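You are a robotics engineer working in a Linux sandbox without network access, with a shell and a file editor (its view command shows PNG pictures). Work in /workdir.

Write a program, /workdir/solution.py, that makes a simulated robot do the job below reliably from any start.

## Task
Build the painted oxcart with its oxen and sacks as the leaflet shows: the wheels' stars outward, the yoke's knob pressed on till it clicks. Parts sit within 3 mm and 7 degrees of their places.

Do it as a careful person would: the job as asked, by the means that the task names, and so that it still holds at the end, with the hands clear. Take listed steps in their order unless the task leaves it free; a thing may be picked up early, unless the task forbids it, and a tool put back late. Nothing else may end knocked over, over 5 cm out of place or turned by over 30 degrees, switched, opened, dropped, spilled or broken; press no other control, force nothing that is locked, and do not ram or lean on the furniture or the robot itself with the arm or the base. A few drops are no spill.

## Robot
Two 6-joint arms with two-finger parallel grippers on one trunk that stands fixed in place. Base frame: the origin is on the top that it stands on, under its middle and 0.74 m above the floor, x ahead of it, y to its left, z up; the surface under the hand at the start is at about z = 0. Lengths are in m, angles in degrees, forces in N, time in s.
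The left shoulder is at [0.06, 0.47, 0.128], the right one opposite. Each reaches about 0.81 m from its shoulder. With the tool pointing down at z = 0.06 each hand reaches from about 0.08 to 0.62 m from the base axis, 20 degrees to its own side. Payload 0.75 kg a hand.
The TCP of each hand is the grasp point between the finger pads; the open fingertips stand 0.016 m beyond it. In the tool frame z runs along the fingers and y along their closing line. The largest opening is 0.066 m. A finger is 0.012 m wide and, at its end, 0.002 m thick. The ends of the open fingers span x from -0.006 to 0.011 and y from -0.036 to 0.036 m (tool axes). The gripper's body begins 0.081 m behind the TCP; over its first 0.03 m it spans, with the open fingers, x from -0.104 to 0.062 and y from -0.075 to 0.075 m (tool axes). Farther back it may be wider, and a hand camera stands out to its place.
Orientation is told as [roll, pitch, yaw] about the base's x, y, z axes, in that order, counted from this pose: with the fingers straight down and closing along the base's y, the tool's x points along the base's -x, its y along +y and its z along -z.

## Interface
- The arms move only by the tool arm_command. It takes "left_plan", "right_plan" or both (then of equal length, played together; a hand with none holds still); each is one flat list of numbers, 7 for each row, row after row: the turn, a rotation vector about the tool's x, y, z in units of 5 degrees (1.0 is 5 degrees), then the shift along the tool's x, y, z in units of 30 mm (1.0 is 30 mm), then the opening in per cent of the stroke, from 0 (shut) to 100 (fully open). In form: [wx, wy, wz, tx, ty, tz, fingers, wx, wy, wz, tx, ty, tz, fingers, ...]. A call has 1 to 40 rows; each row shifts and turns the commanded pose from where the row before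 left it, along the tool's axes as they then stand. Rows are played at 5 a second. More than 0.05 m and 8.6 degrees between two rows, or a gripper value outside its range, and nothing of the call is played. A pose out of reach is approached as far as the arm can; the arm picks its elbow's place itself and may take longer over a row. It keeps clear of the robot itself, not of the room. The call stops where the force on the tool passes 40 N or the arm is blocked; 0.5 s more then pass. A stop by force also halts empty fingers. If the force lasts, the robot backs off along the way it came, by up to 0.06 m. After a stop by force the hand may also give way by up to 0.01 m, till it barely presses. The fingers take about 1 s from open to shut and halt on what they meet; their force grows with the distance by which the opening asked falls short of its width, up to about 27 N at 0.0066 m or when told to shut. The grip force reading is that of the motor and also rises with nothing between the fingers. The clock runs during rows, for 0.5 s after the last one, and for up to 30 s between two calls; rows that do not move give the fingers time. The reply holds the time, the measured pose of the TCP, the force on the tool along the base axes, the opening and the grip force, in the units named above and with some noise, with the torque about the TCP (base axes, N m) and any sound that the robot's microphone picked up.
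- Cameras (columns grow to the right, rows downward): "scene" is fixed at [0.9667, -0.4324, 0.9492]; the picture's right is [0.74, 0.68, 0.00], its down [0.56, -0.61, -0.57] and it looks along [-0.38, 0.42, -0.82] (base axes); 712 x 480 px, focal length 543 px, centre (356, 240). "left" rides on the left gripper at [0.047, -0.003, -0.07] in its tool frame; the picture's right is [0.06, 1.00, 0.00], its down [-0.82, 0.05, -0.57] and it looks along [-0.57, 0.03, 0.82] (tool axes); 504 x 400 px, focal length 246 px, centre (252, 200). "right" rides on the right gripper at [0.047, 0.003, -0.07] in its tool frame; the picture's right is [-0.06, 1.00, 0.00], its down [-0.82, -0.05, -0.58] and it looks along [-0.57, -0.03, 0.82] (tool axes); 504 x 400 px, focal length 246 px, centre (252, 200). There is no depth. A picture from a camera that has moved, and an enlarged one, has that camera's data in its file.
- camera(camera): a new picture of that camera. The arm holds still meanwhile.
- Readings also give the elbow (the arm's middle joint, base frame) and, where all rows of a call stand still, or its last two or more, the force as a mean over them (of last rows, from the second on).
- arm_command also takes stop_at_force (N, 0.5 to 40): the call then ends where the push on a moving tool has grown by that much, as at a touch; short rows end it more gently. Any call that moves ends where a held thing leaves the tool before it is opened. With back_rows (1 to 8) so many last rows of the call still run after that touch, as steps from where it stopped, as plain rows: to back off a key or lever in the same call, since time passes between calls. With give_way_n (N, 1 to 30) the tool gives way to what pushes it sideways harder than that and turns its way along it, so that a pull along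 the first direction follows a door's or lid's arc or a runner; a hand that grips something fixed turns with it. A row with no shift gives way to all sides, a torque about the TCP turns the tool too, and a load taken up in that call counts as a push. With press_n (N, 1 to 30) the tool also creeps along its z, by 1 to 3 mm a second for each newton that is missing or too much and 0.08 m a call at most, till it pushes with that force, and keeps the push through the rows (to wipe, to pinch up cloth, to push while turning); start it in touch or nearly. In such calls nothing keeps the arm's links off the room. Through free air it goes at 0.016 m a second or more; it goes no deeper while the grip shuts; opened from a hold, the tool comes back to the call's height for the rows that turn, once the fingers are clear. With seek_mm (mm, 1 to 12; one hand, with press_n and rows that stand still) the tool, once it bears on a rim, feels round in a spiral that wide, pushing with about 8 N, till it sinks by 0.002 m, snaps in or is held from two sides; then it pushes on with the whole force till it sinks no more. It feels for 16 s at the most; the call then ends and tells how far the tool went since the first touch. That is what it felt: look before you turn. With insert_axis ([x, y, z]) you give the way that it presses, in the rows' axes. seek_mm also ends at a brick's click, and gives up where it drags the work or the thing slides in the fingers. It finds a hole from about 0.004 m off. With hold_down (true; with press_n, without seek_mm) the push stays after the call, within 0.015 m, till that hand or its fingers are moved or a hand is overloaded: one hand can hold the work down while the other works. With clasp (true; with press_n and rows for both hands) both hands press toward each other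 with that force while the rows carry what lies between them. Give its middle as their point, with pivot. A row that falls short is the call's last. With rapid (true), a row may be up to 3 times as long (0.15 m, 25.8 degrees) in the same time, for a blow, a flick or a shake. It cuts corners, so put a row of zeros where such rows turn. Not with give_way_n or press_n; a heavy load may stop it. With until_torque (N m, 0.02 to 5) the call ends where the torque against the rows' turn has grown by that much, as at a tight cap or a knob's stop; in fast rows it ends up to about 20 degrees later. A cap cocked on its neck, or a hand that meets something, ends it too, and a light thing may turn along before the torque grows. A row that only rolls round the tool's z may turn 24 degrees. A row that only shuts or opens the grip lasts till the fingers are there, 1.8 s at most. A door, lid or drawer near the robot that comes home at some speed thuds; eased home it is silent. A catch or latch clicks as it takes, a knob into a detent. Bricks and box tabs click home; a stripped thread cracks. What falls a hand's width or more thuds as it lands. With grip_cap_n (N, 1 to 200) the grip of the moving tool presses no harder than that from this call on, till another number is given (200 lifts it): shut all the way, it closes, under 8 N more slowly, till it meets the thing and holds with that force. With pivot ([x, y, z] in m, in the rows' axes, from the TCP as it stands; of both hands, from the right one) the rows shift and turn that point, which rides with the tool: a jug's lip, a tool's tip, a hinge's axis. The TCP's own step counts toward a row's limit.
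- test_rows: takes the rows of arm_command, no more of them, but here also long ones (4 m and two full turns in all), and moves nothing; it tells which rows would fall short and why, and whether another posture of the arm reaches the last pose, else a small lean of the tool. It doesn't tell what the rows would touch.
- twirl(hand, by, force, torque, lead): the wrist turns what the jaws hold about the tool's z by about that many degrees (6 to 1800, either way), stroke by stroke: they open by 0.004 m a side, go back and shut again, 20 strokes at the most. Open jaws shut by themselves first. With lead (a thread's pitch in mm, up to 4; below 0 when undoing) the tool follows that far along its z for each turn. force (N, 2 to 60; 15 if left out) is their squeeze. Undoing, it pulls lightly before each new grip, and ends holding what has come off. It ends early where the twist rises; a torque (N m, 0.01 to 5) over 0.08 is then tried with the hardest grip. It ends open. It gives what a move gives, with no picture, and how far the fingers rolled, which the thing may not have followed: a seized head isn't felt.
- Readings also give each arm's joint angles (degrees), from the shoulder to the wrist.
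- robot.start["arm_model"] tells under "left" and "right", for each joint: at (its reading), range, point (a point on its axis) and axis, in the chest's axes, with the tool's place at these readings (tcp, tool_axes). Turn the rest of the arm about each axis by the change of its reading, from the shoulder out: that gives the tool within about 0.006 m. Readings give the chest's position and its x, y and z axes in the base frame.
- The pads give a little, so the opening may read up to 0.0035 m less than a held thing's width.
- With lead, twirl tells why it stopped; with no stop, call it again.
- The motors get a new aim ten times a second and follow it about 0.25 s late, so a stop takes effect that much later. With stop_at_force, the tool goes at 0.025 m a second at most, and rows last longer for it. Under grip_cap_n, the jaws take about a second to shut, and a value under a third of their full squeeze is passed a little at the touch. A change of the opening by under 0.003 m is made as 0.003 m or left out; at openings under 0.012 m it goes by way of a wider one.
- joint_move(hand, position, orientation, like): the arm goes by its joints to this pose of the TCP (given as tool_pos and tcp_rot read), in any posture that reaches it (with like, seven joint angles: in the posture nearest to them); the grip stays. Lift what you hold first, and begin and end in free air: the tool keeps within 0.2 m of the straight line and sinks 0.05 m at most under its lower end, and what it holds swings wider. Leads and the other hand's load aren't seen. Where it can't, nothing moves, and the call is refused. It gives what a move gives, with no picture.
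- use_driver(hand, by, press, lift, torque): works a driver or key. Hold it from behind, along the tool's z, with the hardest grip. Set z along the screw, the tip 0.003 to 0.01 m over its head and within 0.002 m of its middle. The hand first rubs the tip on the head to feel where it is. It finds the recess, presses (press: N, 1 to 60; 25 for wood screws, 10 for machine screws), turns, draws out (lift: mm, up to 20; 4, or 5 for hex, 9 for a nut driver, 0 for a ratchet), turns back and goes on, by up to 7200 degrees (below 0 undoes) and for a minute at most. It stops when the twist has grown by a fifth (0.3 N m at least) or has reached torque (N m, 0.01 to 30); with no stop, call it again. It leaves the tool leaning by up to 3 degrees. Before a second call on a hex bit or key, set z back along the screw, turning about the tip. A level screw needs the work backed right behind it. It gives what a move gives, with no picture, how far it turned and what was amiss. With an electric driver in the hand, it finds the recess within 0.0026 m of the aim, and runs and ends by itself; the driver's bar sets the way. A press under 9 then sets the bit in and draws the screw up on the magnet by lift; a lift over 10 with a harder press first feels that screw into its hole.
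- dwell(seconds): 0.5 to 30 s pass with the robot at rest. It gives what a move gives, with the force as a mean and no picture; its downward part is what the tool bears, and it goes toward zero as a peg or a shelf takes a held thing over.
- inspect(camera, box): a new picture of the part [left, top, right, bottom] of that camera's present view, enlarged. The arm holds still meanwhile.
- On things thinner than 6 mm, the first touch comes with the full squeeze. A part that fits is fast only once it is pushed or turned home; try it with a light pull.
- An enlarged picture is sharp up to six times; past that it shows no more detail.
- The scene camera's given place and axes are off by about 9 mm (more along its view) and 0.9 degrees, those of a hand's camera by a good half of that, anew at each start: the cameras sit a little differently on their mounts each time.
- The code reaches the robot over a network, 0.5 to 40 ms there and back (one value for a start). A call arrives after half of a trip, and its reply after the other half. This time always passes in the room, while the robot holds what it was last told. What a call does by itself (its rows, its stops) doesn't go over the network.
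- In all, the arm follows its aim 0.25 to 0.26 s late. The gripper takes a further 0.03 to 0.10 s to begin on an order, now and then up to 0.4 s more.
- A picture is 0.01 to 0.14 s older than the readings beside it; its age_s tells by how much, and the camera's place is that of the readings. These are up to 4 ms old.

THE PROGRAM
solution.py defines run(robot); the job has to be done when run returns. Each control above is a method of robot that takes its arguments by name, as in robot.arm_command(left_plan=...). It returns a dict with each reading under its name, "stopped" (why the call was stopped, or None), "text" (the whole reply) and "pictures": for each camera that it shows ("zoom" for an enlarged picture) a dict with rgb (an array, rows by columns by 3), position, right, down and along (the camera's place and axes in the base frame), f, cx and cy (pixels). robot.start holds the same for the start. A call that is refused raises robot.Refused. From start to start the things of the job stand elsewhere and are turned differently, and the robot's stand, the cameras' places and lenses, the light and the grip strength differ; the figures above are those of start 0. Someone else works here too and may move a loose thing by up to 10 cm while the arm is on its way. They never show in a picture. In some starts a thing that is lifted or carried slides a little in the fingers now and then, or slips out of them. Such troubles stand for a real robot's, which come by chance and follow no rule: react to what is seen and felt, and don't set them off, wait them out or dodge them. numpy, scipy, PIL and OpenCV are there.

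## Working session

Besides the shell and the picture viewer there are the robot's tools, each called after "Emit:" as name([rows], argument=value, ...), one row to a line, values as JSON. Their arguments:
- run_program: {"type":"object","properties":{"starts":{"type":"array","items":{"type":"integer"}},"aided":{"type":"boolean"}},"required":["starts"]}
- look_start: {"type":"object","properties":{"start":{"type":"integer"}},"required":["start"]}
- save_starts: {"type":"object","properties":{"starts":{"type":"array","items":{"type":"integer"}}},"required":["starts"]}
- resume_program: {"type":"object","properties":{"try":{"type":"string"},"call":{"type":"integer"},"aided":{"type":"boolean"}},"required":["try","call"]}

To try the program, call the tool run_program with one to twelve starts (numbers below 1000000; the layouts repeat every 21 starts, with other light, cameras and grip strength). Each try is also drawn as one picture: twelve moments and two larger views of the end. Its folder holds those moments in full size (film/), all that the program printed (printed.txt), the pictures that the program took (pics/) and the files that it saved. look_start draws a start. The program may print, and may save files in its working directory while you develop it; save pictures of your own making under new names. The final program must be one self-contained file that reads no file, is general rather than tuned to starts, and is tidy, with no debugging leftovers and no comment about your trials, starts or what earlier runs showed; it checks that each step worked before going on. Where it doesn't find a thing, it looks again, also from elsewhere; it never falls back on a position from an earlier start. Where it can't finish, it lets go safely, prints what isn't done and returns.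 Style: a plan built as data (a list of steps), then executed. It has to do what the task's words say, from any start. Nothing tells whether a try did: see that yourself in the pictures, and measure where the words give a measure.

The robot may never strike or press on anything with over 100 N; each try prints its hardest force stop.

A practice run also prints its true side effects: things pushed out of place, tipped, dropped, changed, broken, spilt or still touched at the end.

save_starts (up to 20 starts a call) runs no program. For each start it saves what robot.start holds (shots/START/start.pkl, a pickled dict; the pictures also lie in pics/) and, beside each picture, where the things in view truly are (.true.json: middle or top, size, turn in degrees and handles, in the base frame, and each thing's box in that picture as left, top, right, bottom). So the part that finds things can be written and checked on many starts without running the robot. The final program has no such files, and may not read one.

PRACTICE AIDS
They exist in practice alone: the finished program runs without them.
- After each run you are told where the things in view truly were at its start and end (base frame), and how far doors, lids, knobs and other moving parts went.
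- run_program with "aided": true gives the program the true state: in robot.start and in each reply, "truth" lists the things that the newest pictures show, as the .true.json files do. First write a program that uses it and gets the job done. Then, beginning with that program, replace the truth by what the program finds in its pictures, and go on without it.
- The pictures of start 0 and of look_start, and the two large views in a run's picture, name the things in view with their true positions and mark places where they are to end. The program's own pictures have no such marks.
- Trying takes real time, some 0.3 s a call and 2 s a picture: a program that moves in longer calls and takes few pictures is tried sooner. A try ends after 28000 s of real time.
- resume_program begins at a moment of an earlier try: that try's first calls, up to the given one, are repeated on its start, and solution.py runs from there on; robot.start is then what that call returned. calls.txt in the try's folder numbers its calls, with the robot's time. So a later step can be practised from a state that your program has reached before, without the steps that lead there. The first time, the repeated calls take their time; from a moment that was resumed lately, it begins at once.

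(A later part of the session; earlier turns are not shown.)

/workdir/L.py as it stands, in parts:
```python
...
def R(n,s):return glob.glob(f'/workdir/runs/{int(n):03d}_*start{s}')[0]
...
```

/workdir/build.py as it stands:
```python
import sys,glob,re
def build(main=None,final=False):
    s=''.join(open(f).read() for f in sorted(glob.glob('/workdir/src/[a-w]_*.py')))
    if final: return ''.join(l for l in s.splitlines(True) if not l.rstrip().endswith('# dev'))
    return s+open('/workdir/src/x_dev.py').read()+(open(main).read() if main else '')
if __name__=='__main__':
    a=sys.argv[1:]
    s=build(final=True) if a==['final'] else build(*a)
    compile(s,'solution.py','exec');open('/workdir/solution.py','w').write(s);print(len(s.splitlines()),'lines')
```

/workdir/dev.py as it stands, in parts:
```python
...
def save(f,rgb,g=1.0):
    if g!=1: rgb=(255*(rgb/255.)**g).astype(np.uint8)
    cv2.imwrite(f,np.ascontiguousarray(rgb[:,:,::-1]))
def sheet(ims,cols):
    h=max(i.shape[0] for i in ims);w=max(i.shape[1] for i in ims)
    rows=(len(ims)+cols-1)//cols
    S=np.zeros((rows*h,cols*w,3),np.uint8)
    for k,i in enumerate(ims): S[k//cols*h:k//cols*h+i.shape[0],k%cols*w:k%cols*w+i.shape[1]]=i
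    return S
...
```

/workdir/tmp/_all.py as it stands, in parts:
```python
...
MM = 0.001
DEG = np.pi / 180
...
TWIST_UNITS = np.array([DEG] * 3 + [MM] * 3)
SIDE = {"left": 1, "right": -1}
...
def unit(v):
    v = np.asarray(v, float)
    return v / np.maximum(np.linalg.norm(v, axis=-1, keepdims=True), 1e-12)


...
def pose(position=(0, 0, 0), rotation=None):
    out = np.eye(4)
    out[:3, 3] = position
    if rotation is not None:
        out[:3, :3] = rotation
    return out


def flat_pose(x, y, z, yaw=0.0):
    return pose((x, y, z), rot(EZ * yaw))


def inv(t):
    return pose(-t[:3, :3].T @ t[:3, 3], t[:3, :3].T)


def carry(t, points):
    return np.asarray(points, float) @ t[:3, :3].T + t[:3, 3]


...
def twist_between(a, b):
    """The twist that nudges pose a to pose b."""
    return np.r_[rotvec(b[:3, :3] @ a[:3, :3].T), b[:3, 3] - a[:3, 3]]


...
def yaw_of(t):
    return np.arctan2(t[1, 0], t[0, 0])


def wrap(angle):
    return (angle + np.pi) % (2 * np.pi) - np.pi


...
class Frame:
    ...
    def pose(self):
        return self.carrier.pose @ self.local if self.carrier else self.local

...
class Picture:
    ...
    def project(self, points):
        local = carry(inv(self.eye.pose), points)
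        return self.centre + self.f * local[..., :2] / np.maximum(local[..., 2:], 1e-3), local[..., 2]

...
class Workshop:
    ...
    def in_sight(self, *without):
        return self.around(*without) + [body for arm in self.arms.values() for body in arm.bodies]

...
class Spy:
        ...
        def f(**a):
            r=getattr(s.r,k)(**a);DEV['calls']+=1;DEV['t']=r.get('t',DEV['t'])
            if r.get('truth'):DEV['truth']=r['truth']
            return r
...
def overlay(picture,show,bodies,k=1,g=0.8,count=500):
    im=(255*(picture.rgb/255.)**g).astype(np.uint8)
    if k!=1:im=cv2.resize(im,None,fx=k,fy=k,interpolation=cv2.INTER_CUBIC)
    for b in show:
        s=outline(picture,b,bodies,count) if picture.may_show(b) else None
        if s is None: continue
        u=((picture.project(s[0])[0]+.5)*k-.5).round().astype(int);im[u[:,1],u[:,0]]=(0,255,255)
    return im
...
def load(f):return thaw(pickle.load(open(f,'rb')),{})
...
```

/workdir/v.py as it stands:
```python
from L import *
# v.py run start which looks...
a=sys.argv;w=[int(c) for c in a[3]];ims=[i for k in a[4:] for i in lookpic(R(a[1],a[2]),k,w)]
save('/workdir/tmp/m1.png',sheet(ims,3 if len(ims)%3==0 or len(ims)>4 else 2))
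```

```bash
cd /workdir && awk -F'[][ ]' '$2>=1536' runs/015_start4/out.txt | cut -c1-330 | head -90; awk '$1>=1575 && $1<=1590' runs/015_start4/trace.txt | cut -c1-260
```

```text
[1536 1521] track bed [0.68 0.65 0.67] [ 0.12  0.2  -0.44]
[1536 1521] STEP GET knob  L 2.76 z [ 0.45 -0.46 -0.77] x [-0.54  0.55 -0.64]
[1542 1535] look194 left dtool [-0.09 -0.12  0.38  1.01 -1.18 -0.03] share 0.76 0.9 knob 0.85/0.89
[1546 1538] look195 left dtool [ 0.06  0.06 -0.15 -0.7   1.28  0.81] share 0.97 0.91 knob 0.87/0.88
[1553 1545] grasp miss [-0.45  0.57 -0.07] width 14.5 15.3
[1558 1548] look196 left dtool [ 0.08  0.05 -0.08 -0.1   0.28  0.42] share 0.93 0.89 knob 0.83/0.80
[1558 1548] in hand [ 0.24 -4.2  -0.21 -0.53 -0.02  1.09]
[1558 1548] STEP PUT knob  L 2.31 z [ 0.41 -0.41 -0.81] x [-0.57  0.58 -0.58]
[1561 1555] look197 left dtool [-0.12  0.11 -0.1   0.   -1.21 -0.69] share 0.8 0.92 knob 0.76/0.80
[1564 1558]   feed 16.07 [ 1.34 -1.07 -0.  ] [-0.01  0.17  0.1 ]
[1565 1559]   feed 17.78 [ 1.47 -0.68 -0.01] [-0.24 -0.3  -0.12]
[1566 1560]   feed 14.88 [-0.46  0.48  0.  ] [-0.13 -0.3  -0.17]
[1570 1560] look198 left dtool [ 0.01 -0.08  0.03  0.35  0.14 -0.26] share 0.8 0.91 knob 0.72/0.86
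[1571 1562]   feed 12.93 [ 0.74  1.6  -0.  ] [ 0.39 -0.37  0.1 ]
[1572 1563]   feed 8.89 [ 0.38  1.47 -0.  ] [ 0.19 -0.18  0.22]
[1573 1564]   feed 7.97 [ 0.66  0.46 -0.  ] [ 0.01 -0.27  0.18]
[1574 1564]   feed 4.69 [ 0.45  0.36 -0.  ] [0.06 0.   0.18]
[1575 1565]   feed 2.61 [ 0.38  0.25 -0.  ] [0.09 0.04 0.18]
[1576 1566]   feed 2.12 [ 0.62  0.03 -0.  ] [ 0.02 -0.02  0.18]
[1577 1567]   feed 1.72 [ 0.96 -0.29 -0.  ] [-0.08 -0.11  0.19]
[1581 1567] look199 left dtool [-0.01 -0.09 -0.09 -0.19  0.19  0.08] share 0.78 0.92 knob 0.74/0.89
[1581 1567] try 1 1.86 [ 0.28  0.18 -0.  ] [1.41 1.33 0.11] in hand [ 0.34  0.87 -0.24  0.79 -0.11 -1.59]
[1582 1568] ! press 5 1.36 [ 0.05  0.39 -0.  ] [1.48 1.39 0.11]
[1583 1569] ! press 10 -2.35 [-1.76  2.18  0.01] [1.99 1.86 0.11]
[1584 1570] ! press 15 -2.54 [-1.97  2.39  0.01] [1.99 1.89 0.11]
[1585 1571] HEARD stopped in row 1 (left hand): the force on the tool passed its limit at 40 N (the readings are from after the stop); the commanded pose is now the measured one []
[1585 1571] TROUBLE the left arm was stopped: stopped in row 1 (left hand): the force on the tool passed its limit at 40 N (the readings are from after the stop); the commanded pose is now the measured one
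[1590 1574] STEP PUT knob  L 2.6 z [ 0.42 -0.42 -0.8 ] x [-0.56  0.58 -0.6 ]
[1593 1575] look200 left dtool [-0.03 -0.03 -0.06 -0.41  0.3  -0.37] share 0.89 0.91 knob 0.50/0.74
[1596 1579]   feed 23.0 [-1.89  1.21  0.01] [ 0.05  0.06 -0.18]
[1597 1580]   feed 16.33 [-0.12 -1.54  0.  ] [-0.14 -0.01 -0.1 ]
[1598 1581]   feed 30.57 [ 0.61  0.35 -0.  ] [-1.35 -1.22  0.23]
[1599 1583]   feed 16.55 [ 2.03  2.2  -0.01] [ 0.52 -0.04  0.02]
[1600 1584]   feed 27.98 [ 0.77 -3.77 -0.  ] [-1.19 -0.4  -0.06]
[1601 1585]   feed 19.63 [ 0.2  -2.32  0.  ] [-0.57 -0.34  0.05]
[1602 1586]   feed 15.04 [ 1.2  -0.72 -0.  ] [-0.45 -0.11  0.3 ]
[1606 1586] look201 left dtool [ 0.11  0.01  0.07  0.52 -0.88  0.05] share 0.79 0.91 knob 0.59/0.86
[1607 1589]   feed 12.19 [-1.    2.42  0.  ] [0.24 0.23 0.14]
[1608 1590]   feed 6.82 [ 0.37  0.46 -0.  ] [ 0.27  0.14 -0.1 ]
[1609 1591]   feed 13.44 [-0.64  0.7   0.  ] [-0.24 -0.49 -0.13]
[1610 1592]   feed 8.61 [-1.01 -0.01  0.  ] [ 0.25  0.25 -0.17]
[1611 1593]   feed 13.04 [-1.3  -0.34  0.  ] [-0.37 -0.1  -0.15]
[1612 1594]   feed 8.33 [ 0.13 -0.59 -0.  ] [ 0.06  0.19 -0.12]
[1613 1595]   feed 13.95 [-0.35 -0.09  0.  ] [-0.51 -0.54 -0.19]
[1614 1596]   feed 8.6 [ 0.31  1.8  -0.  ] [ 0.24 -0.14  0.21]
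[1615 1597]   feed 7.41 [ 1.13  0.16 -0.  ] [0.04 0.14 0.21]
[1616 1598]   feed 14.66 [-0.45 -0.01  0.  ] [-0.63 -0.27 -0.06]
[1617 1599]   feed 8.62 [-0.95  0.64  0.  ] [ 0.13 -0.02 -0.08]
[1618 1600]   feed 5.94 [ 1.33 -0.85 -0.  ] [-0.18 -0.44 -0.02]
[1619 1601]   feed 10.98 [-0.74 -0.2   0.  ] [-0.54 -0.17 -0.05]
[1620 1602]   feed 9.25 [-0.96  1.15  0.  ] [ 0.01  0.14 -0.09]
[1621 1603]   feed 9.01 [-0.1   0.65  0.  ] [ 0.19  0.06 -0.1 ]
[1622 1604]   feed 13.03 [-0.51  0.98  0.  ] [-0.37 -0.53  0.07]
[1623 1605]   feed 8.32 [-0.26 -0.8   0.  ] [0.02 0.26 0.14]
[1624 1606]   feed 13.08 [-1.9  -1.62  0.01] [-0.51 -0.01 -0.15]
[1625 1608]   feed 8.94 [-1.68 -1.07  0.01] [ 0.1   0.47 -0.1 ]
[1626 1608]   feed 13.66 [-0.3   1.81  0.  ] [-0.51 -0.51 -0.1 ]
[1627 1610]   feed 8.8 [ 0.64  1.15 -0.  ] [ 0.16 -0.11 -0.14]
[1628 1611]   feed 7.23 [ 1.17  0.38 -0.  ] [ 0.06 -0.08 -0.07]
[1629 1612]   feed 13.62 [-0.14 -2.01  0.  ] [-0.36 -0.39 -0.05]
[1630 1612]   feed 21.03 [ 0.38 -0.94 -0.  ] [-0.57 -0.6  -0.06]
[1631 1614]   feed 6.59 [ 2.   -0.41 -0.01] [0.18 0.18 0.21]
[1632 1614]   feed 9.18 [ 0.77 -1.12 -0.  ] [-0.59 -0.25  0.08]
[1633 1616]   feed 6.62 [ 0.49  0.02 -0.  ] [ 0.06 -0.09  0.13]
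[1634 1617]   feed 2.36 [ 0.68 -0.09 -0.  ] [-0.32 -0.19  0.08]
[1635 1618]   feed 7.05 [ 0.89 -1.64 -0.  ] [-0.48 -0.16  0.08]
[1636 1619]   feed 7.86 [-0.57 -2.09  0.  ] [-0.72 -0.36  0.17]
[1637 1620]   feed 7.94 [-0.56  0.1   0.  ] [-0.29 -0.3   0.1 ]
[1641 1620] look202 left dtool [-0.06 -0.08 -0.08  0.03  0.33  0.03] share 0.77 0.9 knob 0.64/0.93
[1641 1620] try 1 9.15 [-1.14  0.14  0.  ] [ 3.69  3.61 -0.01] in hand [-0.23 -3.97  0.14 -5.95  0.1  -2.87]
[1644 1624]   feed 16.2 [ 0.08  0.06 -0.  ] [ 0.01  0.18 -0.05]
[1645 1626]   feed 12.41 [-1.94 -0.09  0.01] [-0.19 -0.04 -0.  ]
[1646 1626]   feed 10.81 [-0.41 -0.09  0.  ] [-0.12 -0.06  0.03]
[1647 1627]   feed 10.89 [ 0.38  0.32 -0.  ] [-0.15 -0.11  0.06]
[1648 1628]   feed 6.38 [ 0.29  0.2  -0.  ] [ 0.05 -0.26  0.13]
[1649 1629]   feed 3.97 [ 0.11  0.13 -0.  ] [ 0.11 -0.05  0.15]
[1650 1630]   feed 3.09 [ 0.31  0.02 -0.  ] [-0.1   0.02  0.16]
[1651 1631]   feed 3.01 [ 0.36 -0.01 -0.  ] [-0.15 -0.02  0.16]
[1652 1632]   feed 3.01 [ 0.38 -0.01 -0.  ] [-0.24 -0.11  0.16]
[1653 1632]   feed 2.95 [ 0.42 -0.09 -0.  ] [-0.51 -0.37  0.17]
[1657 1632] look203 left dtool [-0.06  0.03 -0.02 -0.1   0.09  0.24] share 0.77 0.91 knob 0.60/0.84
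[1657 1632] try 2 3.07 [ 0.48 -0.28 -0.  ] [-0.59 -0.7   0.12] in hand [-0.43 -4.24  0.27 -6.15  0.12 -2.6 ]
[1658 1634] ! press 5 3.05 [ 0.14  0.05 -0.  ] [-0.57 -0.65  0.11]
[1659 1635] ! press 10 3.06 [ 0.2   0.15 -0.  ] [-0.62 -0.63  0.07]
[1660 1636] HEARD stopped in row 1 (left hand): the force on the tool passed its limit at 40 N (the readings are from after the stop); the commanded pose is now the measured one []
[1660 1636] TROUBLE the left arm was stopped: stopped in row 1 (left hand): the force on the tool passed its limit at 40 N (the readings are from after the stop); the commanded pose is now the measured one
[1665 1639] TROUBLE there is no way to move the part
[1668 1639] TROUBLE there is no way to move the part
[1671 1639] TROUBLE there is no way to move the part
[1674 1639] TROUBLE there is no way to move the part
1575 left [535.62   7.58 125.06] [-46.15  44.21 -41.88   3.31  52.6   -2.62] w 0.0145 31.9 F [2.4, -2.7, 4.9] b [-0.12  0.35 -0.17  0.68  0.22 -0.42]  
1576 left [535.84   7.39 124.56] [-46.14  44.22 -41.77   3.31  52.39  -2.62] w 0.0145 32.0 F [0.4, -2.2, 6.6] b [-0.12  0.35 -0.17  0.68  0.22 -0.42]  
1577 left [536.15   7.11 124.15] [-46.14  44.24 -41.68   3.31  52.14  -2.63] w 0.0144 31.3 F [4.4, -4.9, 12.2] b [-0.12  0.35 -0.17  0.68  0.22 -0.42]  
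1582 left [535.75   7.5  123.74] [-46.14  44.24 -41.63   3.31  52.19  -2.63] w 0.0144 32.3 F [11.6, -11.1, 14.2] b [-0.12  0.35 -0.17  0.68  0.22 -0.42]  
1583 left [534.09   9.1  120.06] [-46.15  44.19 -41.08   3.34  52.38  -2.65] w 0.0147 32.4 F [17.7, -16.8, 16.8] b [-0.12  0.35 -0.17  0.68  0.22 -0.42]  
1584 left [533.89   9.31 119.88] [-46.15  44.12 -40.91   3.31  52.31  -2.63] w 0.0144 31.9 F [20.8, -19.9, 19.8] b [-0.12  0.35 -0.17  0.68  0.22 -0.42]  
1585 left [532.73  10.23 121.08] [-46.18  44.05 -41.19   3.37  53.11  -2.75] w 0.0144 32.2 F [-9.9, 11.0, -3.8] b [-0.12  0.35 -0.17  0.68  0.22 -0.42] stopped in row 1 (left hand): the force on the tool passed its limit at 40 N (the readings are from after th
1586 left [532.87  10.04 120.74] [-45.99  43.89 -40.75   2.58  52.55  -2.22] w 0.0144 31.7 F [15.8, -16.6, 1.2] b [-0.12  0.35 -0.17  0.68  0.22 -0.42]  
1587 left [532.37  10.99 161.2 ] [-45.84  41.77 -43.87   1.94  55.87  -1.67] w 0.0144 31.6 F [5.8, -6.7, -3.2] b [-0.12  0.35 -0.17  0.68  0.22 -0.42]  
```

```bash
cd /workdir && ./py v.py 15 4 23 198 199 200
```

```text
(no output)
```

View /workdir/tmp/m1.png

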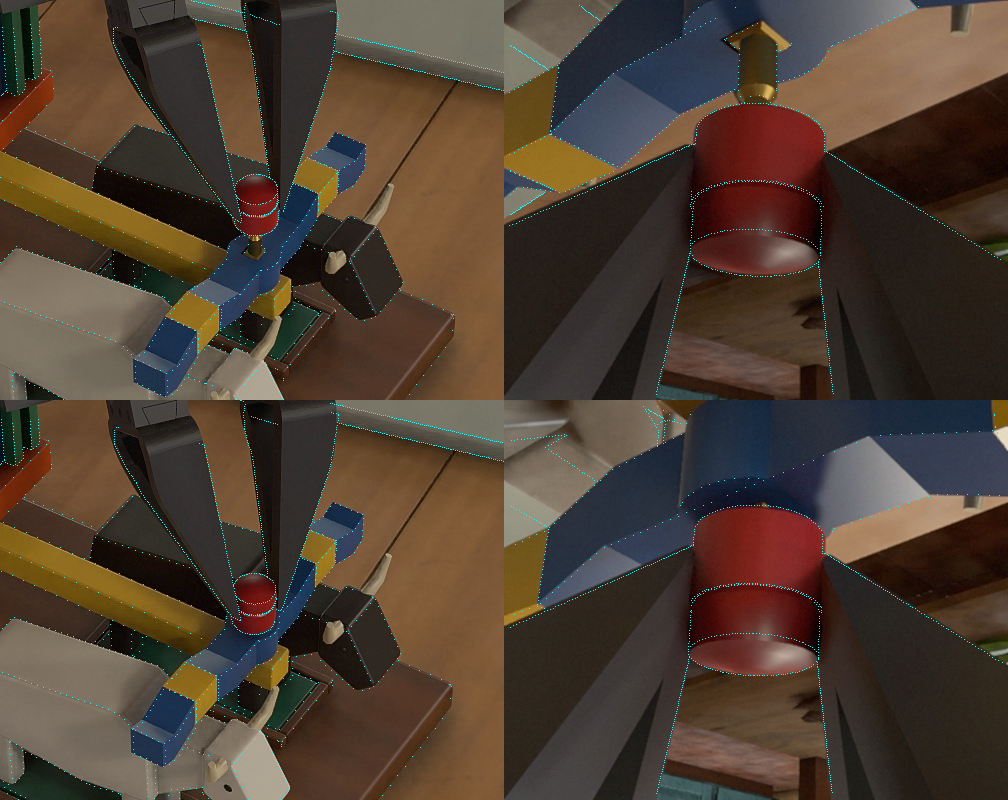

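```bash
cd /workdir && ls runs/015_start1 | grep -v -E '^(look|at)[0-9]' ; cat runs/015_start1/printed.txt | tail -5; grep -n "  push" runs/015_start1/out.txt | awk 'NR%4==0' | cut -c1-120; cat > tmp/q.py <<'E'
from L import *
for s in (1,4,5,7,17,10):
    shop,pic,tr=load(R(15,s)+'/end.pkl')
    print(s,'leaflet shift',twist_between(shop.leaflet.home,shop.leaflet.pose)[2:5]/TWIST_UNITS[2:5],'home',shop.leaflet.home[:2,3],'bed',shop.bed.home[:2,3],shop.bed.pose[:2,3],yaw_of(shop.bed.pose)/DEG, 'trays',[ (f.pose[:2,3]*1000).round() for f in shop.floors[1:]])
print([t['name'] for t in tr] if isinstance(tr,list) else {k:[t.get('name') for t in v] for k,v in tr.items()})
E
./py tmp/q.py
```

```text
calls.txt
end.pkl
film
film.png
out.txt
pics
printed.txt
solution.py
trace.txt
le "solution.py", line 2010, in keep_at
    if DEV["tr"]: self.troubled = True; DEV["troubles"] = DEV.get("troubles", 0) + 1; assert DEV["troubles"] < 12; continue  # dev
                                                                                             ^^^^^^^^^^^^^^^^^^^^
AssertionError

33:[83 106]   push 40.0 [  1.97 -40.42  -0.57] 67.54 [ -0.79  -5.72 -23.18]
40:[91 110]   push 80.0 [  2.58 -79.53  -2.03] 21.1 [ -1.95 -13.42 -70.59]
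47:[111 127]   push 20.0 [-18.15   0.7    0.61] 16.88 [ -1.55 -23.11 -90.17]
53:[131 147]   push 10.0 [-7.41  0.13  1.69] 89.91 [ 0.25 -2.65 -1.47]
61:[139 154]   push 50.0 [-41.42   8.07   3.45] 56.87 [  5.72 -32.63   5.61]
69:[147 161]   push 90.0 [-80.37   8.54   2.45] 18.22 [  9.49 -69.39   5.51]
78:[168 188]   push 20.0 [-15.    -6.17  -0.29] 13.27 [  9.04 -93.28  -0.44]
1 leaflet shift [  2.2  -31.2  -82.54] home [0.26 0.11] bed [ 0.51 -0.01] [ 0.4  -0.01] 1.7985181691028642 trays [array([416., 320.]), array([ 410., -350.])]
4 leaflet shift [  0.94 -19.49 -44.45] home [0.26 0.07] bed [0.48 0.05] [0.42 0.02] -5.270504119294671 trays [array([424., 394.]), array([ 397., -283.])]
5 leaflet shift [  0.04 -21.02   0.04] home [0.27 0.04] bed [0.49 0.02] [0.42 0.02] -178.0531403450255 trays [array([421., 329.]), array([ 372., -322.])]
7 leaflet shift [  3.54 -35.04 -33.6 ] home [0.29 0.07] bed [0.49 0.01] [0.42 0.02] 2.6345358778065306 trays [array([417., 312.]), array([ 411., -348.])]
17 leaflet shift [ -5.23 -30.65  -6.32] home [ 0.3  -0.05] bed [0.51 0.01] [0.44 0.01] -3.5702162747273487 trays [array([423., 338.]), array([ 417., -340.])]
10 leaflet shift [ -0.82 -45.31  -0.9 ] home [0.3  0.11] bed [0.52 0.  ] [ 0.52 -0.01] 3.456119913881207 trays [array([428., 310.]), array([ 421., -313.])]
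['oxcart bed', 'oxcart wheel', 'linchpin', 'grooved stake', 'grooved stake', 'cart side', 'cart gate', 'toy coffee sack', 'white ox', 'oxcart wheel', 'linchpin', 'grooved stake', 'grooved stake', 'cart side', 'cart gate', 'toy coffee sack']
```

```bash
cd /workdir && awk -F'[][ ]' '$2>=805 && $2<=992' runs/015_start1/out.txt | grep -v "  feed" | cut -c1-200; ./py v.py 15 1 12 100 101 104
```

```text
[805 732] STEP GET right side  R 0.58 z [ 0.34  0.01 -0.94] x [-0.94 -0.03 -0.34]
[809 746] look96 right dtool [-0.19  0.28  0.23  0.68 -0.9  -0.02] share 0.67 0.94 side 0.97/0.83
[813 748] look97 right dtool [-0.2  -0.14 -0.04 -0.22  0.38 -0.96] share 0.51 0.95 side 0.70/0.83
[816 751] grasp miss [ 0.04  0.55 -0.09] width 3.9 4.6
[821 755] look98 right dtool [-0.36  0.06 -0.05  0.12 -0.04 -0.38] share 0.48 0.95 side 0.72/0.90
[821 755] in hand [-0.59 -0.95 -0.53 -2.04  0.91 -1.51]
[821 755] STEP PUT right side  R 0.73 z [ 0.33  0.   -0.95] x [-0.94 -0.02 -0.33]
[824 761] look99 right dtool [ 0.63  0.11  0.27 -2.23 -0.51  2.22] share 0.69 0.86 side 0.78/0.87
[830 764] look100 right dtool [ 0.18  0.19 -0.08  2.42  0.97 -2.12] share 0.59 0.87 side 0.53/0.83
[842 773] look101 right dtool [ 0.1   0.02 -0.02  0.37  0.06 -0.24] share 0.58 0.8 side 0.64/0.87
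[842 773] try 1 45.92 [-1.09  1.6   0.  ] [-0.84  8.97  1.78] in hand [ 0.27  9.32 -1.63  0.13  0.47 -4.01]
[852 782] look102 right dtool [ 0.02  0.06 -0.01 -0.19  0.2  -0.09] share 0.53 0.85 side 0.65/0.86
[852 782] try 2 51.67 [0.36 1.2  0.  ] [ 0.44  3.69 -0.03] in hand [ 0.37 13.46 -1.35  3.26  0.12 -4.27]
[870 797] look103 right dtool [ 0.02  0.02  0.13  0.38 -0.21  0.07] share 0.48 0.85 side 0.60/0.92
[870 797] try 3 46.44 [-1.61  0.55 -0.  ] [-0.32  8.59  0.8 ] in hand [ 0.41 22.25 -2.22  5.52  0.67 -7.68]
[886 811] look104 right dtool [-0.06  0.05  0.24  0.35  0.06  0.13] share 0.48 0.86 side 0.59/0.68
[886 811] try 4 45.02 [-1.08  1.9   0.  ] [0.35 8.62 1.36] in hand [ -0.48  30.77  -3.43   5.8    2.13 -10.8 ]
[901 824] look105 right dtool [-0.1   0.15  0.07  0.15 -0.11 -0.33] share 0.39 0.84 side 0.62/0.81
[901 824] try 5 48.58 [0.14 0.21 0.  ] [0.66 5.23 0.49] in hand [ -0.74  35.99  -3.08   8.66   1.64 -11.27]
[923 844] look106 right dtool [-0.04  0.09  0.08  0.38 -0.28  0.54] share 0.33 0.86 side 0.59/0.67
[923 844] try 6 46.41 [-1.74  0.95 -0.  ] [0.55 7.5  1.32] in hand [ -1.88  43.46  -3.67   9.08   2.76 -13.84]
[938 856] look107 right dtool [-0.08  0.07  0.12 -0.04 -0.23 -0.46] share 0.3 0.81 side 0.62/0.82
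[938 856] try 7 48.78 [ 1.32 -0.19  0.  ] [ 0.41  4.92 -0.1 ] in hand [ -1.74  48.68  -3.55  12.31   2.07 -14.79]
[950 866] look108 right dtool [-0.15  0.24  0.16 -0.28 -0.11 -0.12] share 0.47 0.81 side 0.64/0.78
[950 866] try 8 51.6 [-4.38  1.52 -0.  ] [ 1.3   3.02 -2.  ] in hand [ -0.93  51.43  -1.9   14.12   1.22 -17.85]
[965 878] look109 right dtool [-0.06  0.04  0.02  0.14 -0.17  0.13] share 0.35 0.87 side 0.74/0.82
[965 878] try 9 51.1 [0.84 0.23 0.  ] [ 0.8   1.68 -0.59] in hand [ -0.63  53.4   -1.33  15.94   0.7  -18.68]
[984 894] look110 right dtool [-0.13  0.14 -0.13  0.05 -0.29 -0.18] share 0.53 0.86 side 0.62/0.86
[984 894] try 10 47.41 [-1.05  0.61 -0.  ] [0.31 6.78 1.03] in hand [ -1.71  60.18  -2.26  13.74   2.18 -21.84]
[986 898] HEARD stopped in row 3 (right hand): the arm was blocked; the commanded pose is now the measured one []
[986 898] TROUBLE the right arm was stopped: stopped in row 3 (right hand): the arm was blocked; the commanded pose is now the measured one
[992 900] STEP PUT right side HAND R 14.67 z [ 0.68  0.42 -0.6 ] x [ 0.09 -0.86 -0.5 ]
```

View /workdir/tmp/m1.png

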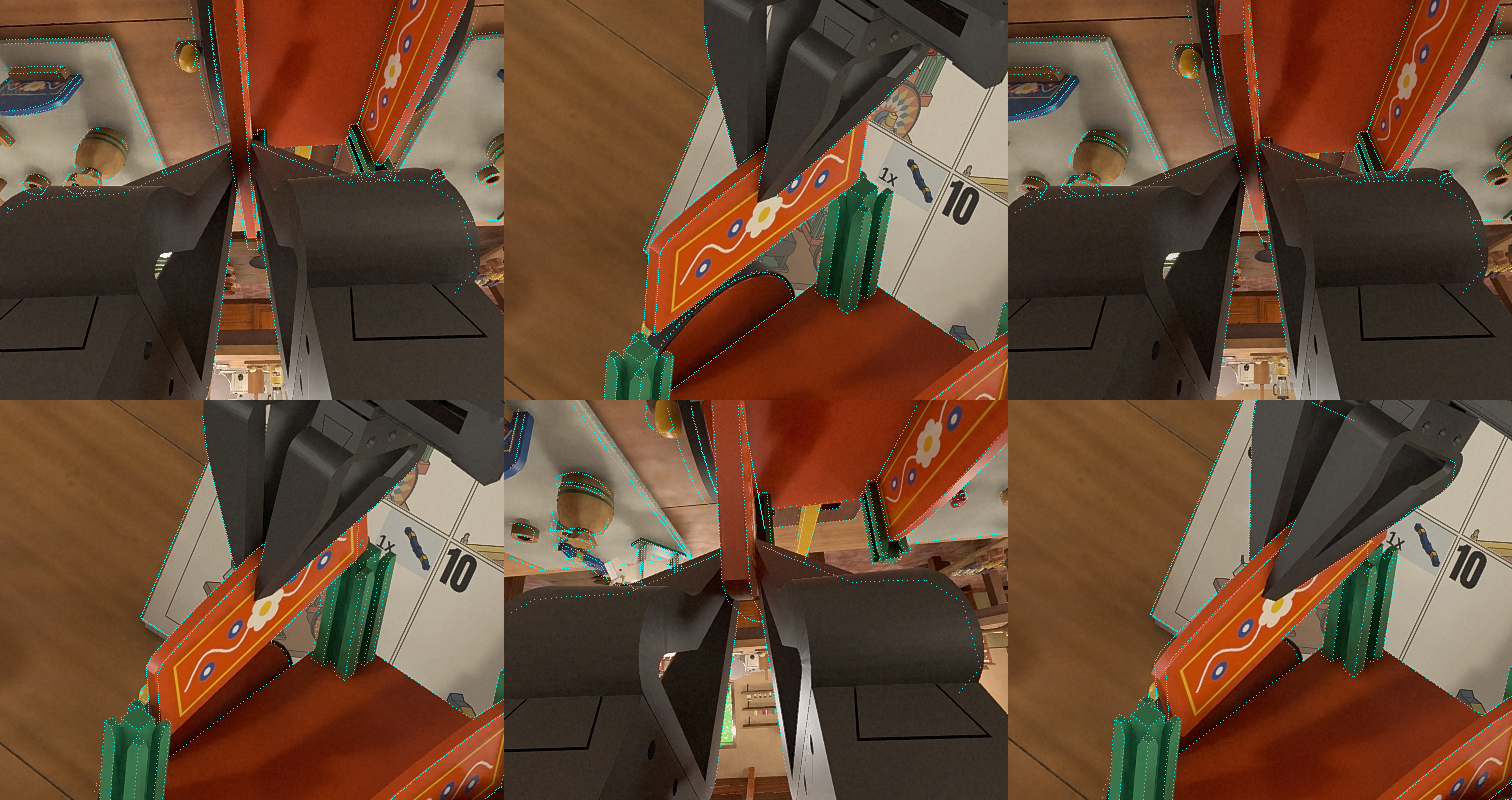

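```bash
cd /workdir && cat > tmp/q.py <<'E'
from L import *
ims=[]
for k in (100,101,102,105):
    shop,arm,P,marks,parts,tr=load(R(15,1)+f'/look{k:03d}.pkl')
    p=P[2]
    im=overlay(p,shop.things+arm.fingers,shop.in_sight(),k=3,g=.6,count=900)
    for x in (-133,-17):
        u=(p.project(carry(shop.bed.pose,np.array([x,-40,142])*MM))[0]*3).astype(int)
        ims.append(cv2.getRectSubPix(im,(300,300),tuple(map(float,u))))
    bed=[t for t in tr if t['name']=='oxcart bed'][0]
    if k==100:print(bed)
    print(k,[(t['name'][:8],carry(inv(shop.bed.pose),t.get('middle') or t.get('top'))*1000,{a:b for a,b in t.items() if a in('turn','size','tilt')}) for t in tr[11:14]])
save('tmp/m1.png',sheet(ims,4))
E
./py tmp/q.py
```

```text
{'name': 'oxcart bed', 'centre': [0.411, 0.0, 0.056], 'size': [0.18, 0.31, 0.111], 'yaw': 92.0, 'tilt': 0, 'foot_top_z': [0.0, 0.111]}Traceback (most recent call last):
  File "/workdir/tmp/q.py", line 12, in <module>
    print(k,[(t['name'][:8],carry(inv(shop.bed.pose),t.get('middle') or t.get('top'))*1000,{a:b for a,b in t.items() if a in('turn','size','tilt')}) for t in tr[11:14]])
                            ~~~~~^^^^^^^^^^^^^^^^^^^^^^^^^^^^^^^^^^^^^^^^^^^^^^^^^^^^
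  File "/workdir/tmp/_all.py", line 59, in carry
    return np.asarray(points, float) @ t[:3, :3].T + t[:3, 3]
           ~~~~~~~~~~~~~~~~~~~~~~~~~~^~~~~~~~~~~~~
ValueError: matmul: Input operand 0 does not have enough dimensions (has 0, gufunc core with signature (n?,k),(k,m?)->(n?,m?) requires 1)
```

View /workdir/tmp/m1.png

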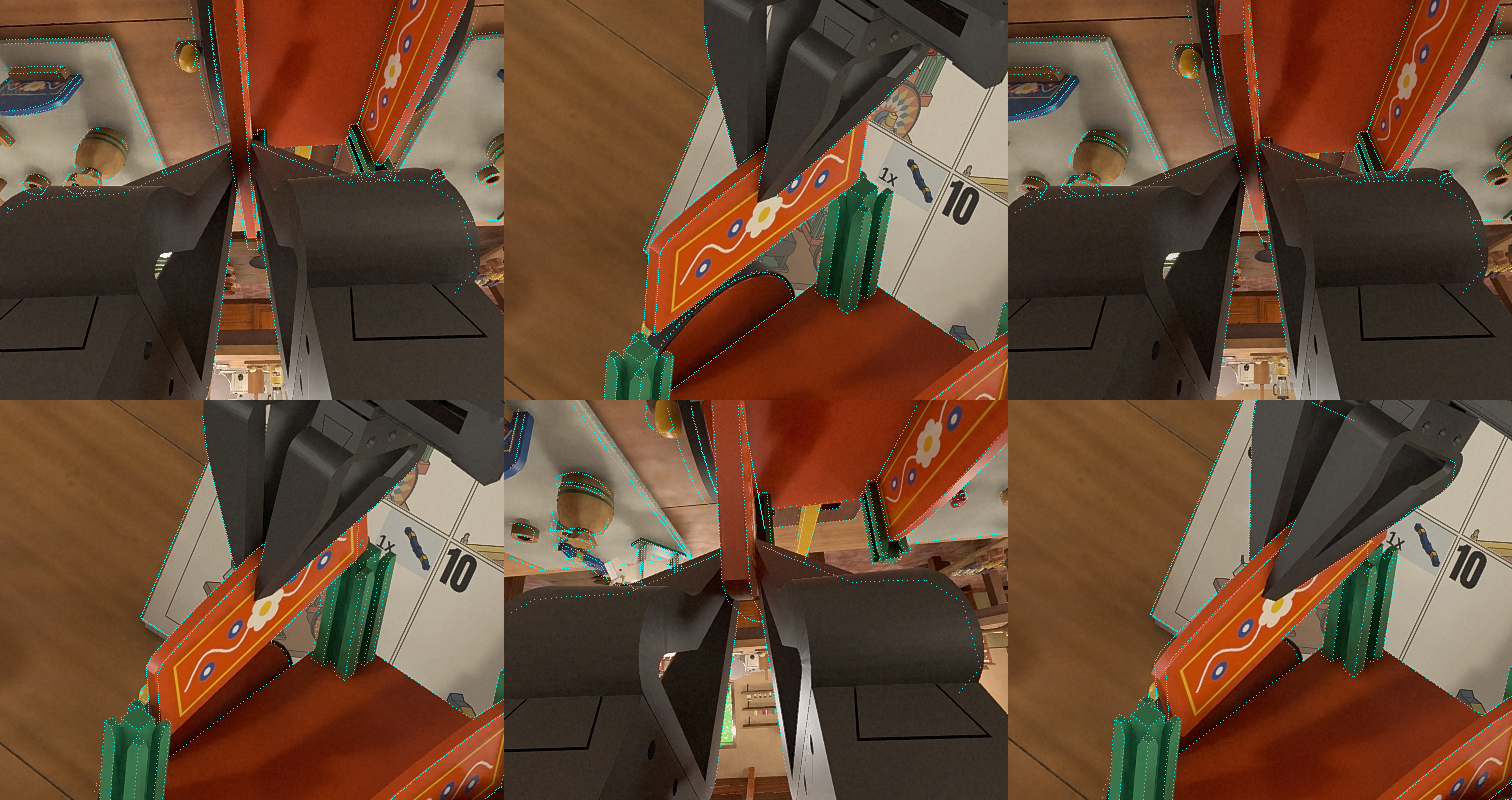

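```bash
cd /workdir && sed -i "s/t.get('middle') or t.get('top')/t['centre']/; s/'turn','size','tilt'/'yaw','tilt'/" tmp/q.py && ./py tmp/q.py
```

```text
{'name': 'oxcart bed', 'centre': [0.411, 0.0, 0.056], 'size': [0.18, 0.31, 0.111], 'yaw': 92.0, 'tilt': 0, 'foot_top_z': [0.0, 0.111]}
100 [('grooved ', array([ -8.13,  48.8 , 111.98]), {'yaw': 2.0, 'tilt': 0}), ('grooved ', array([-124.19,   48.26,  112.06]), {'yaw': 1.0, 'tilt': 0}), ('cart sid', array([-65.16,  48.5 , 116.02]), {'yaw': -178.0, 'tilt': 0})]
101 [('grooved ', array([ -8.06,  48.83, 111.98]), {'yaw': 2.0, 'tilt': 0}), ('grooved ', array([-124.13,   48.46,  112.06]), {'yaw': 1.0, 'tilt': 0}), ('cart sid', array([-65.1 ,  48.62, 116.02]), {'yaw': -178.0, 'tilt': 0})]
102 [('grooved ', array([ -7.86,  49.3 , 111.98]), {'yaw': 2.0, 'tilt': 0}), ('grooved ', array([-123.93,   48.49,  112.07]), {'yaw': 1.0, 'tilt': 0}), ('cart sid', array([-64.89,  48.87, 116.02]), {'yaw': -178.0, 'tilt': 0})]
105 [('grooved ', array([ -7.57,  49.51, 111.98]), {'yaw': 2.0, 'tilt': 0}), ('grooved ', array([-123.64,   48.5 ,  112.07]), {'yaw': 1.0, 'tilt': 0}), ('cart sid', array([-64.6 ,  48.98, 116.03]), {'yaw': -178.0, 'tilt': 0})]
```

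View /workdir/tmp/m1.png

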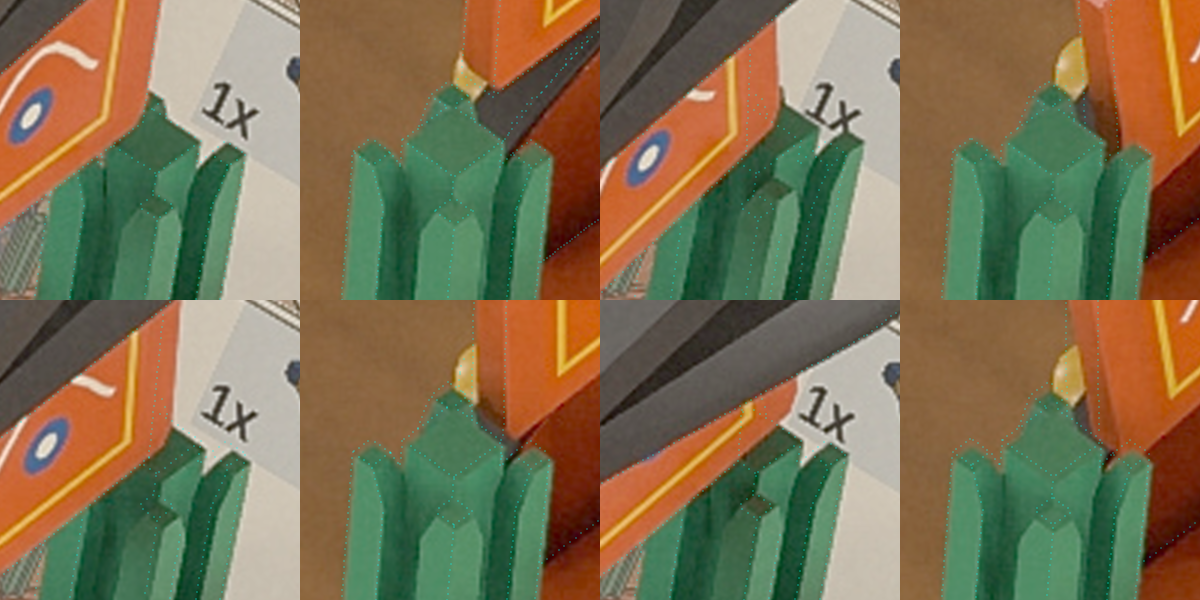

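```bash
cd /workdir && cat > tmp/q2.py <<'E'
from L import *
for k in (86,95,99,100,101,102,105):
    shop,arm,P,marks,parts,tr=load(R(15,1)+f'/look{k:03d}.pkl')
    bed=tr[0];B=flat_pose(*bed['centre'][:2],0,yaw_of(shop.bed.pose))
    print(k,round(yaw_of(shop.bed.pose)/DEG,2),[(t['name'][:8],(carry(inv(B),t['centre'])*1000).round(1).tolist(),t['yaw'],t['tilt']) for t in tr[3:6]], 'model side',carry(inv(shop.bed.pose),parts[0].middle)*1000 if parts else '')
E
./py tmp/q2.py
```

```text
86 1.9 [('grooved ', [-17.3, -39.4, 112.0], -179.0, 0), ('grooved ', [-132.4, -38.6, 112.0], -178.0, 1), ('cart sid', [-4.3, -341.0, 34.0], 179.0, 0)] model side [-133.18  -39.75  111.3 ]
95 1.66 [('grooved ', [-17.2, -39.5, 112.0], -179.0, 0), ('grooved ', [-133.2, -39.2, 112.0], -178.0, 0), ('cart sid', [-2.9, -341.1, 34.0], 179.0, 0)] model side [-74.49  39.44 115.41]
99 1.68 [('grooved ', [-17.2, -39.5, 112.0], -179.0, 0), ('grooved ', [-133.2, -39.1, 112.0], -178.0, 0), ('cart sid', [-79.3, -42.7, 187.0], -179.0, 1)] model side [-77.74 -41.68 189.55]
100 1.71 [('grooved ', [-17.2, -39.5, 112.0], -179.0, 0), ('grooved ', [-133.2, -39.0, 112.0], -178.0, 0), ('cart sid', [-77.3, -42.7, 169.0], -179.0, 2)] model side [-74.2  -40.85 173.  ]
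101 1.79 [('grooved ', [-17.2, -39.5, 112.0], -179.0, 0), ('grooved ', [-134.3, -38.8, 112.0], -179.0, 3), ('cart sid', [-79.3, -41.5, 156.0], -179.0, 13)] model side [-72.4  -38.09 160.96]
102 1.58 [('grooved ', [-17.1, -39.5, 112.0], -179.0, 0), ('grooved ', [-133.1, -39.4, 112.0], -178.0, 2), ('cart sid', [-79.2, -41.8, 163.0], -180.0, 6)] model side [-73.11 -39.04 166.95]
105 1.48 [('grooved ', [-17.0, -39.6, 112.0], -179.0, 0), ('grooved ', [-133.1, -39.6, 112.0], -179.0, 1), ('cart sid', [-83.2, -44.9, 158.0], 178.0, 13)] model side [-72.73 -40.11 163.8 ]
```

```bash
cd /workdir && cat > tmp/acc.py <<'E'
from L import *
NAMES={'wheel':'oxcart wheel','linchpin':'linchpin','stake':'grooved stake','side':'cart side','gate':'cart gate','sack':'toy coffee sack','white ox':'white ox'}
def err(shop,part,tr):
    """error of the part's middle in the bed frame (mm)"""
    if not tr or part.kind not in NAMES or tr[0]['name']!='oxcart bed':return None
    B=flat_pose(*tr[0]['centre'][:2],0,yaw_of(shop.bed.pose)+wrap(4*(tr[0]['yaw']*DEG-yaw_of(shop.bed.pose)))/4)
    m=carry(inv(shop.bed.pose),part.middle)
    c=[carry(inv(B),t['centre']) for t in tr if t['name']==NAMES[part.kind]]
    if not c:return None
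    return min((m-x for x in c),key=norm)*1000
if __name__=='__main__':
  for d in sorted(glob.glob(f'runs/{int(sys.argv[1]):03d}_*')):
    rows={}
    for f in sorted(glob.glob(d+'/look*.pkl')):
        shop,arm,P,marks,parts,tr=load(f)
        if not parts or arm.held is not parts[0] or len(P)<3 or abs(carry(inv(shop.bed.pose),parts[0].middle)[1])>.12:continue
        e=err(shop,parts[0],tr)
        if e is None:continue
        ray=shop.bed.pose[:3,:3].T@unit(shop.scene.pose[:3,3]-parts[0].middle)
        rows.setdefault((arm.hand,parts[0].kind),[]).append(e@ray)
    print(d,shop.scene.pose[:3,3])
    for h in SIDE:print('  ',h,' | '.join(f"{k[1]} {np.mean(v):.1f}~{np.std(v):.1f}" for k,v in rows.items() if k[0]==h))
E
time ./py tmp/acc.py 15; grep -h mount runs/015_*/out.txt
```

```text
runs/015_start1 [0.95 0.45 0.91]
   left wheel 0.1~0.5 | linchpin -0.2~0.2 | stake 0.3~0.3 | side -0.9~1.2
   right wheel 2.3~1.6 | linchpin 1.6~1.2 | stake 0.0~1.3 | side 10.1~2.6
runs/015_start10 [1.2  0.87 0.85]
   left 
   right 
runs/015_start17 [0.99 0.52 0.84]
   left wheel -0.0~0.9 | linchpin -0.0~0.2 | stake 1.4~0.5 | side 0.3~0.1 | gate 1.5~0.6 | sack 0.5~0.2
   right wheel 1.0~0.5 | linchpin 0.1~0.2 | stake -0.3~0.2 | side 0.5~0.2 | gate -1.2~0.3 | sack -0.8~0.2 | white ox 1.0~0.2
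runs/015_start4 [ 0.83 -0.62  0.79]
   left wheel 1.2~0.8 | linchpin 0.7~0.4 | stake -0.4~0.5 | side 0.9~1.3 | gate 0.2~0.3 | sack 0.8~0.2
   right wheel 1.0~0.8 | linchpin 0.6~0.1 | stake 0.3~0.3 | side -0.2~1.3 | gate 2.2~0.9 | sack 0.4~0.4 | white ox 3.0~0.2
runs/015_start5 [0.86 0.49 0.88]
   left wheel 0.1~0.8 | linchpin 1.2~0.2 | stake 0.6~0.4 | side 1.1~0.2
   right wheel 2.0~0.4 | linchpin 3.1~0.3 | stake 0.5~0.1 | side 2.7~1.4 | gate 1.4~0.6
runs/015_start7 [0.73 0.52 0.92]
   left wheel 0.7~0.5 | linchpin 0.7~0.7 | stake 0.9~0.4 | side 1.2~0.6 | gate 1.1~0.5 | sack 0.4~0.0
   right wheel 1.7~0.2 | linchpin 0.7~0.4 | stake 0.1~0.3 | side 1.2~1.1 | gate 0.2~0.2 | sack -0.7~0.3 | white ox 0.6~0.1
[28 29] mount left 0.93 [ 39.46  -6.44 -62.72]
[50 63] mount right 0.54 [ 45.24   5.36 -73.01]
[35 31] mount left 0.9 [ 47.38  -2.25 -77.39]
[57 71] mount right 0.87 [ 46.42   2.69 -65.87]
[28 29] mount left 0.94 [ 46.79  -1.87 -69.27]
[51 74] mount right 0.95 [ 48.48   2.53 -69.04]
[31 31] mount left 0.92 [ 52.12   1.48 -68.35]
[53 67] mount right 0.95 [ 47.12   1.63 -68.33]
[30 30] mount left 0.95 [ 48.04  -8.73 -64.9 ]
[53 73] mount right 0.9 [ 51.33   3.79 -68.84]
[29 30] mount left 0.93 [ 45.89  -0.47 -68.62]
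[51 67] mount right 0.84 [ 48.76  -5.03 -72.97]
real	0m4.086s
user	0m3.703s
sys	0m0.287s
```

```bash
cd /workdir && grep -h mount runs/01[234]_*/out.txt | awk '{print $5}' | sort | tr '\n' ' '; ls runs/015_start1/pics | head -60 | tr '\n' ' '; sed -n 43,52p runs/015_start1/calls.txt | cut -c1-160; cat dev.py | head -30; awk '$1>=43 && $1<=50' runs/015_start1/trace.txt | cut -c1-120
```

```text
0.54 0.54 0.59 0.72 0.73 0.76 0.78 0.78 0.79 0.81 0.83 0.84 0.84 0.86 0.86 0.86 0.86 0.86 0.86 0.87 0.87 0.88 0.88 0.88 0.9 0.9 0.9 0.91 0.92 0.92 0.93 0.93 0.93 0.94 0.94 0.94 0.94 0.94 0.95 0.95 0.95 0.95 0.95 0.96 0.96 0.97 000_left.json 000_left.png 000_right.json 000_right.png 000_scene.json 000_scene.png 007_scene.json 007_scene.png 008_zoom.json 008_zoom.png 009_zoom.json 009_zoom.png 010_zoom.json 010_zoom.png 011_zoom.json 011_zoom.png 012_zoom.json 012_zoom.png 013_zoom.json 013_zoom.png 014_zoom.json 014_zoom.png 015_scene.json 015_scene.png 016_zoom.json 016_zoom.png 017_zoom.json 017_zoom.png 018_zoom.json 018_zoom.png 019_zoom.json 019_zoom.png 020_zoom.json 020_zoom.png 021_zoom.json 021_zoom.png 022_zoom.json 022_zoom.png 023_zoom.json 023_zoom.png 027_left.json 027_left.png 029_left.json 029_left.png 031_left.json 031_left.png 032_zoom.json 032_zoom.png 033_left.json 033_left.png 036_zoom.json 036_zoom.png 037_left.json 037_left.png 040_zoom.json 040_zoom.png 041_left.json 041_left.png 043_zoom.json 043_zoom.png 43 54.8 s arm_command
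44 59.5 s arm_command
45 60.9 s arm_command
46 60.9 s camera
47 62.0 s arm_command
48 62.0 s camera
49 63.2 s arm_command
50 63.2 s camera
51 63.4 s inspect
52 63.4 s camera
import json,glob,cv2,numpy as np,os,pickle
def loadpic(f):
    d=json.load(open(f[:-4]+'.json'))
    for k in('position','right','down','along'): d[k]=np.array(d[k])
    d['rgb']=cv2.imread(f)[:,:,::-1].copy(); d['file']=f
    return d
def proj(p,X):
    d=np.array(X,float)-p['position']; z=d@p['along']
    return np.stack([p['cx']+p['f']*(d@p['right'])/z,p['cy']+p['f']*(d@p['down'])/z],-1)
def stitch(run,k=6):
    full=loadpic(sorted(glob.glob(f'{run}/pics/*_scene.png'))[-1])
    S=cv2.resize(full['rgb'],None,fx=k,fy=k,interpolation=cv2.INTER_CUBIC)
    out=dict(full); out.update(f=full['f']*k,cx=full['cx']*k,cy=full['cy']*k)
    for f in sorted(glob.glob(f'{run}/pics/*_zoom.png'))[::-1]:
        z=loadpic(f)
        if np.linalg.norm(z['position']-full['position'])>0.01: continue
        s=out['f']/z['f']
        M=np.array([[s,0,out['cx']-s*z['cx']+0.5*(s-1)],[0,s,out['cy']-s*z['cy']+0.5*(s-1)]])
        cv2.warpAffine(z['rgb'],M,S.shape[1::-1],dst=S,borderMode=cv2.BORDER_TRANSPARENT)
    out['rgb']=S
    return out
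def crop(p,X,r,size=480):
    u=proj(p,X); d=(np.array(X)-p['position'])@p['along']; h=r*p['f']/d
    s=size/(2*h)
    M=np.array([[s,0,size/2-s*u[0]],[0,s,size/2-s*u[1]]])
    return cv2.warpAffine(p['rgb'],M,(size,size),flags=cv2.INTER_CUBIC)
def save(f,rgb,g=1.0):
    if g!=1: rgb=(255*(rgb/255.)**g).astype(np.uint8)
    cv2.imwrite(f,np.ascontiguousarray(rgb[:,:,::-1]))
def sheet(ims,cols):
43 left [267.78 522.06 329.55] [ 14.76 -24.98   4.94   0.01 105.17  -0.33] w 0.066 0.0 F [8.6, 0.3, 6.4] b [-0.04  0.19 
44 right [ 445.3 -317.8  212.3] [ 16.63  20.88 -23.82  10.74 107.18  38.29] w 0.066 0.0 F [-13.7, -3.8, -7.1] b [0. 0. 0
45 right [ 445.79 -316.11  212.  ] [ 16.83  21.12 -24.14  10.74 107.25  38.6 ] w 0.0144 0.1 F [-3.0, -1.0, -0.3] b [ 0. 
47 right [ 445.79 -316.11  212.  ] [ 16.83  21.12 -24.14  10.74 107.25  38.6 ] w 0.0363 0.1 F [-3.4, -1.9, -1.2] b [ 0. 
49 right [ 445.79 -316.11  212.  ] [ 16.83  21.12 -24.14  10.74 107.25  38.6 ] w 0.066 0.0 F [-2.8, -1.3, 0.8] b [ 0.   
```

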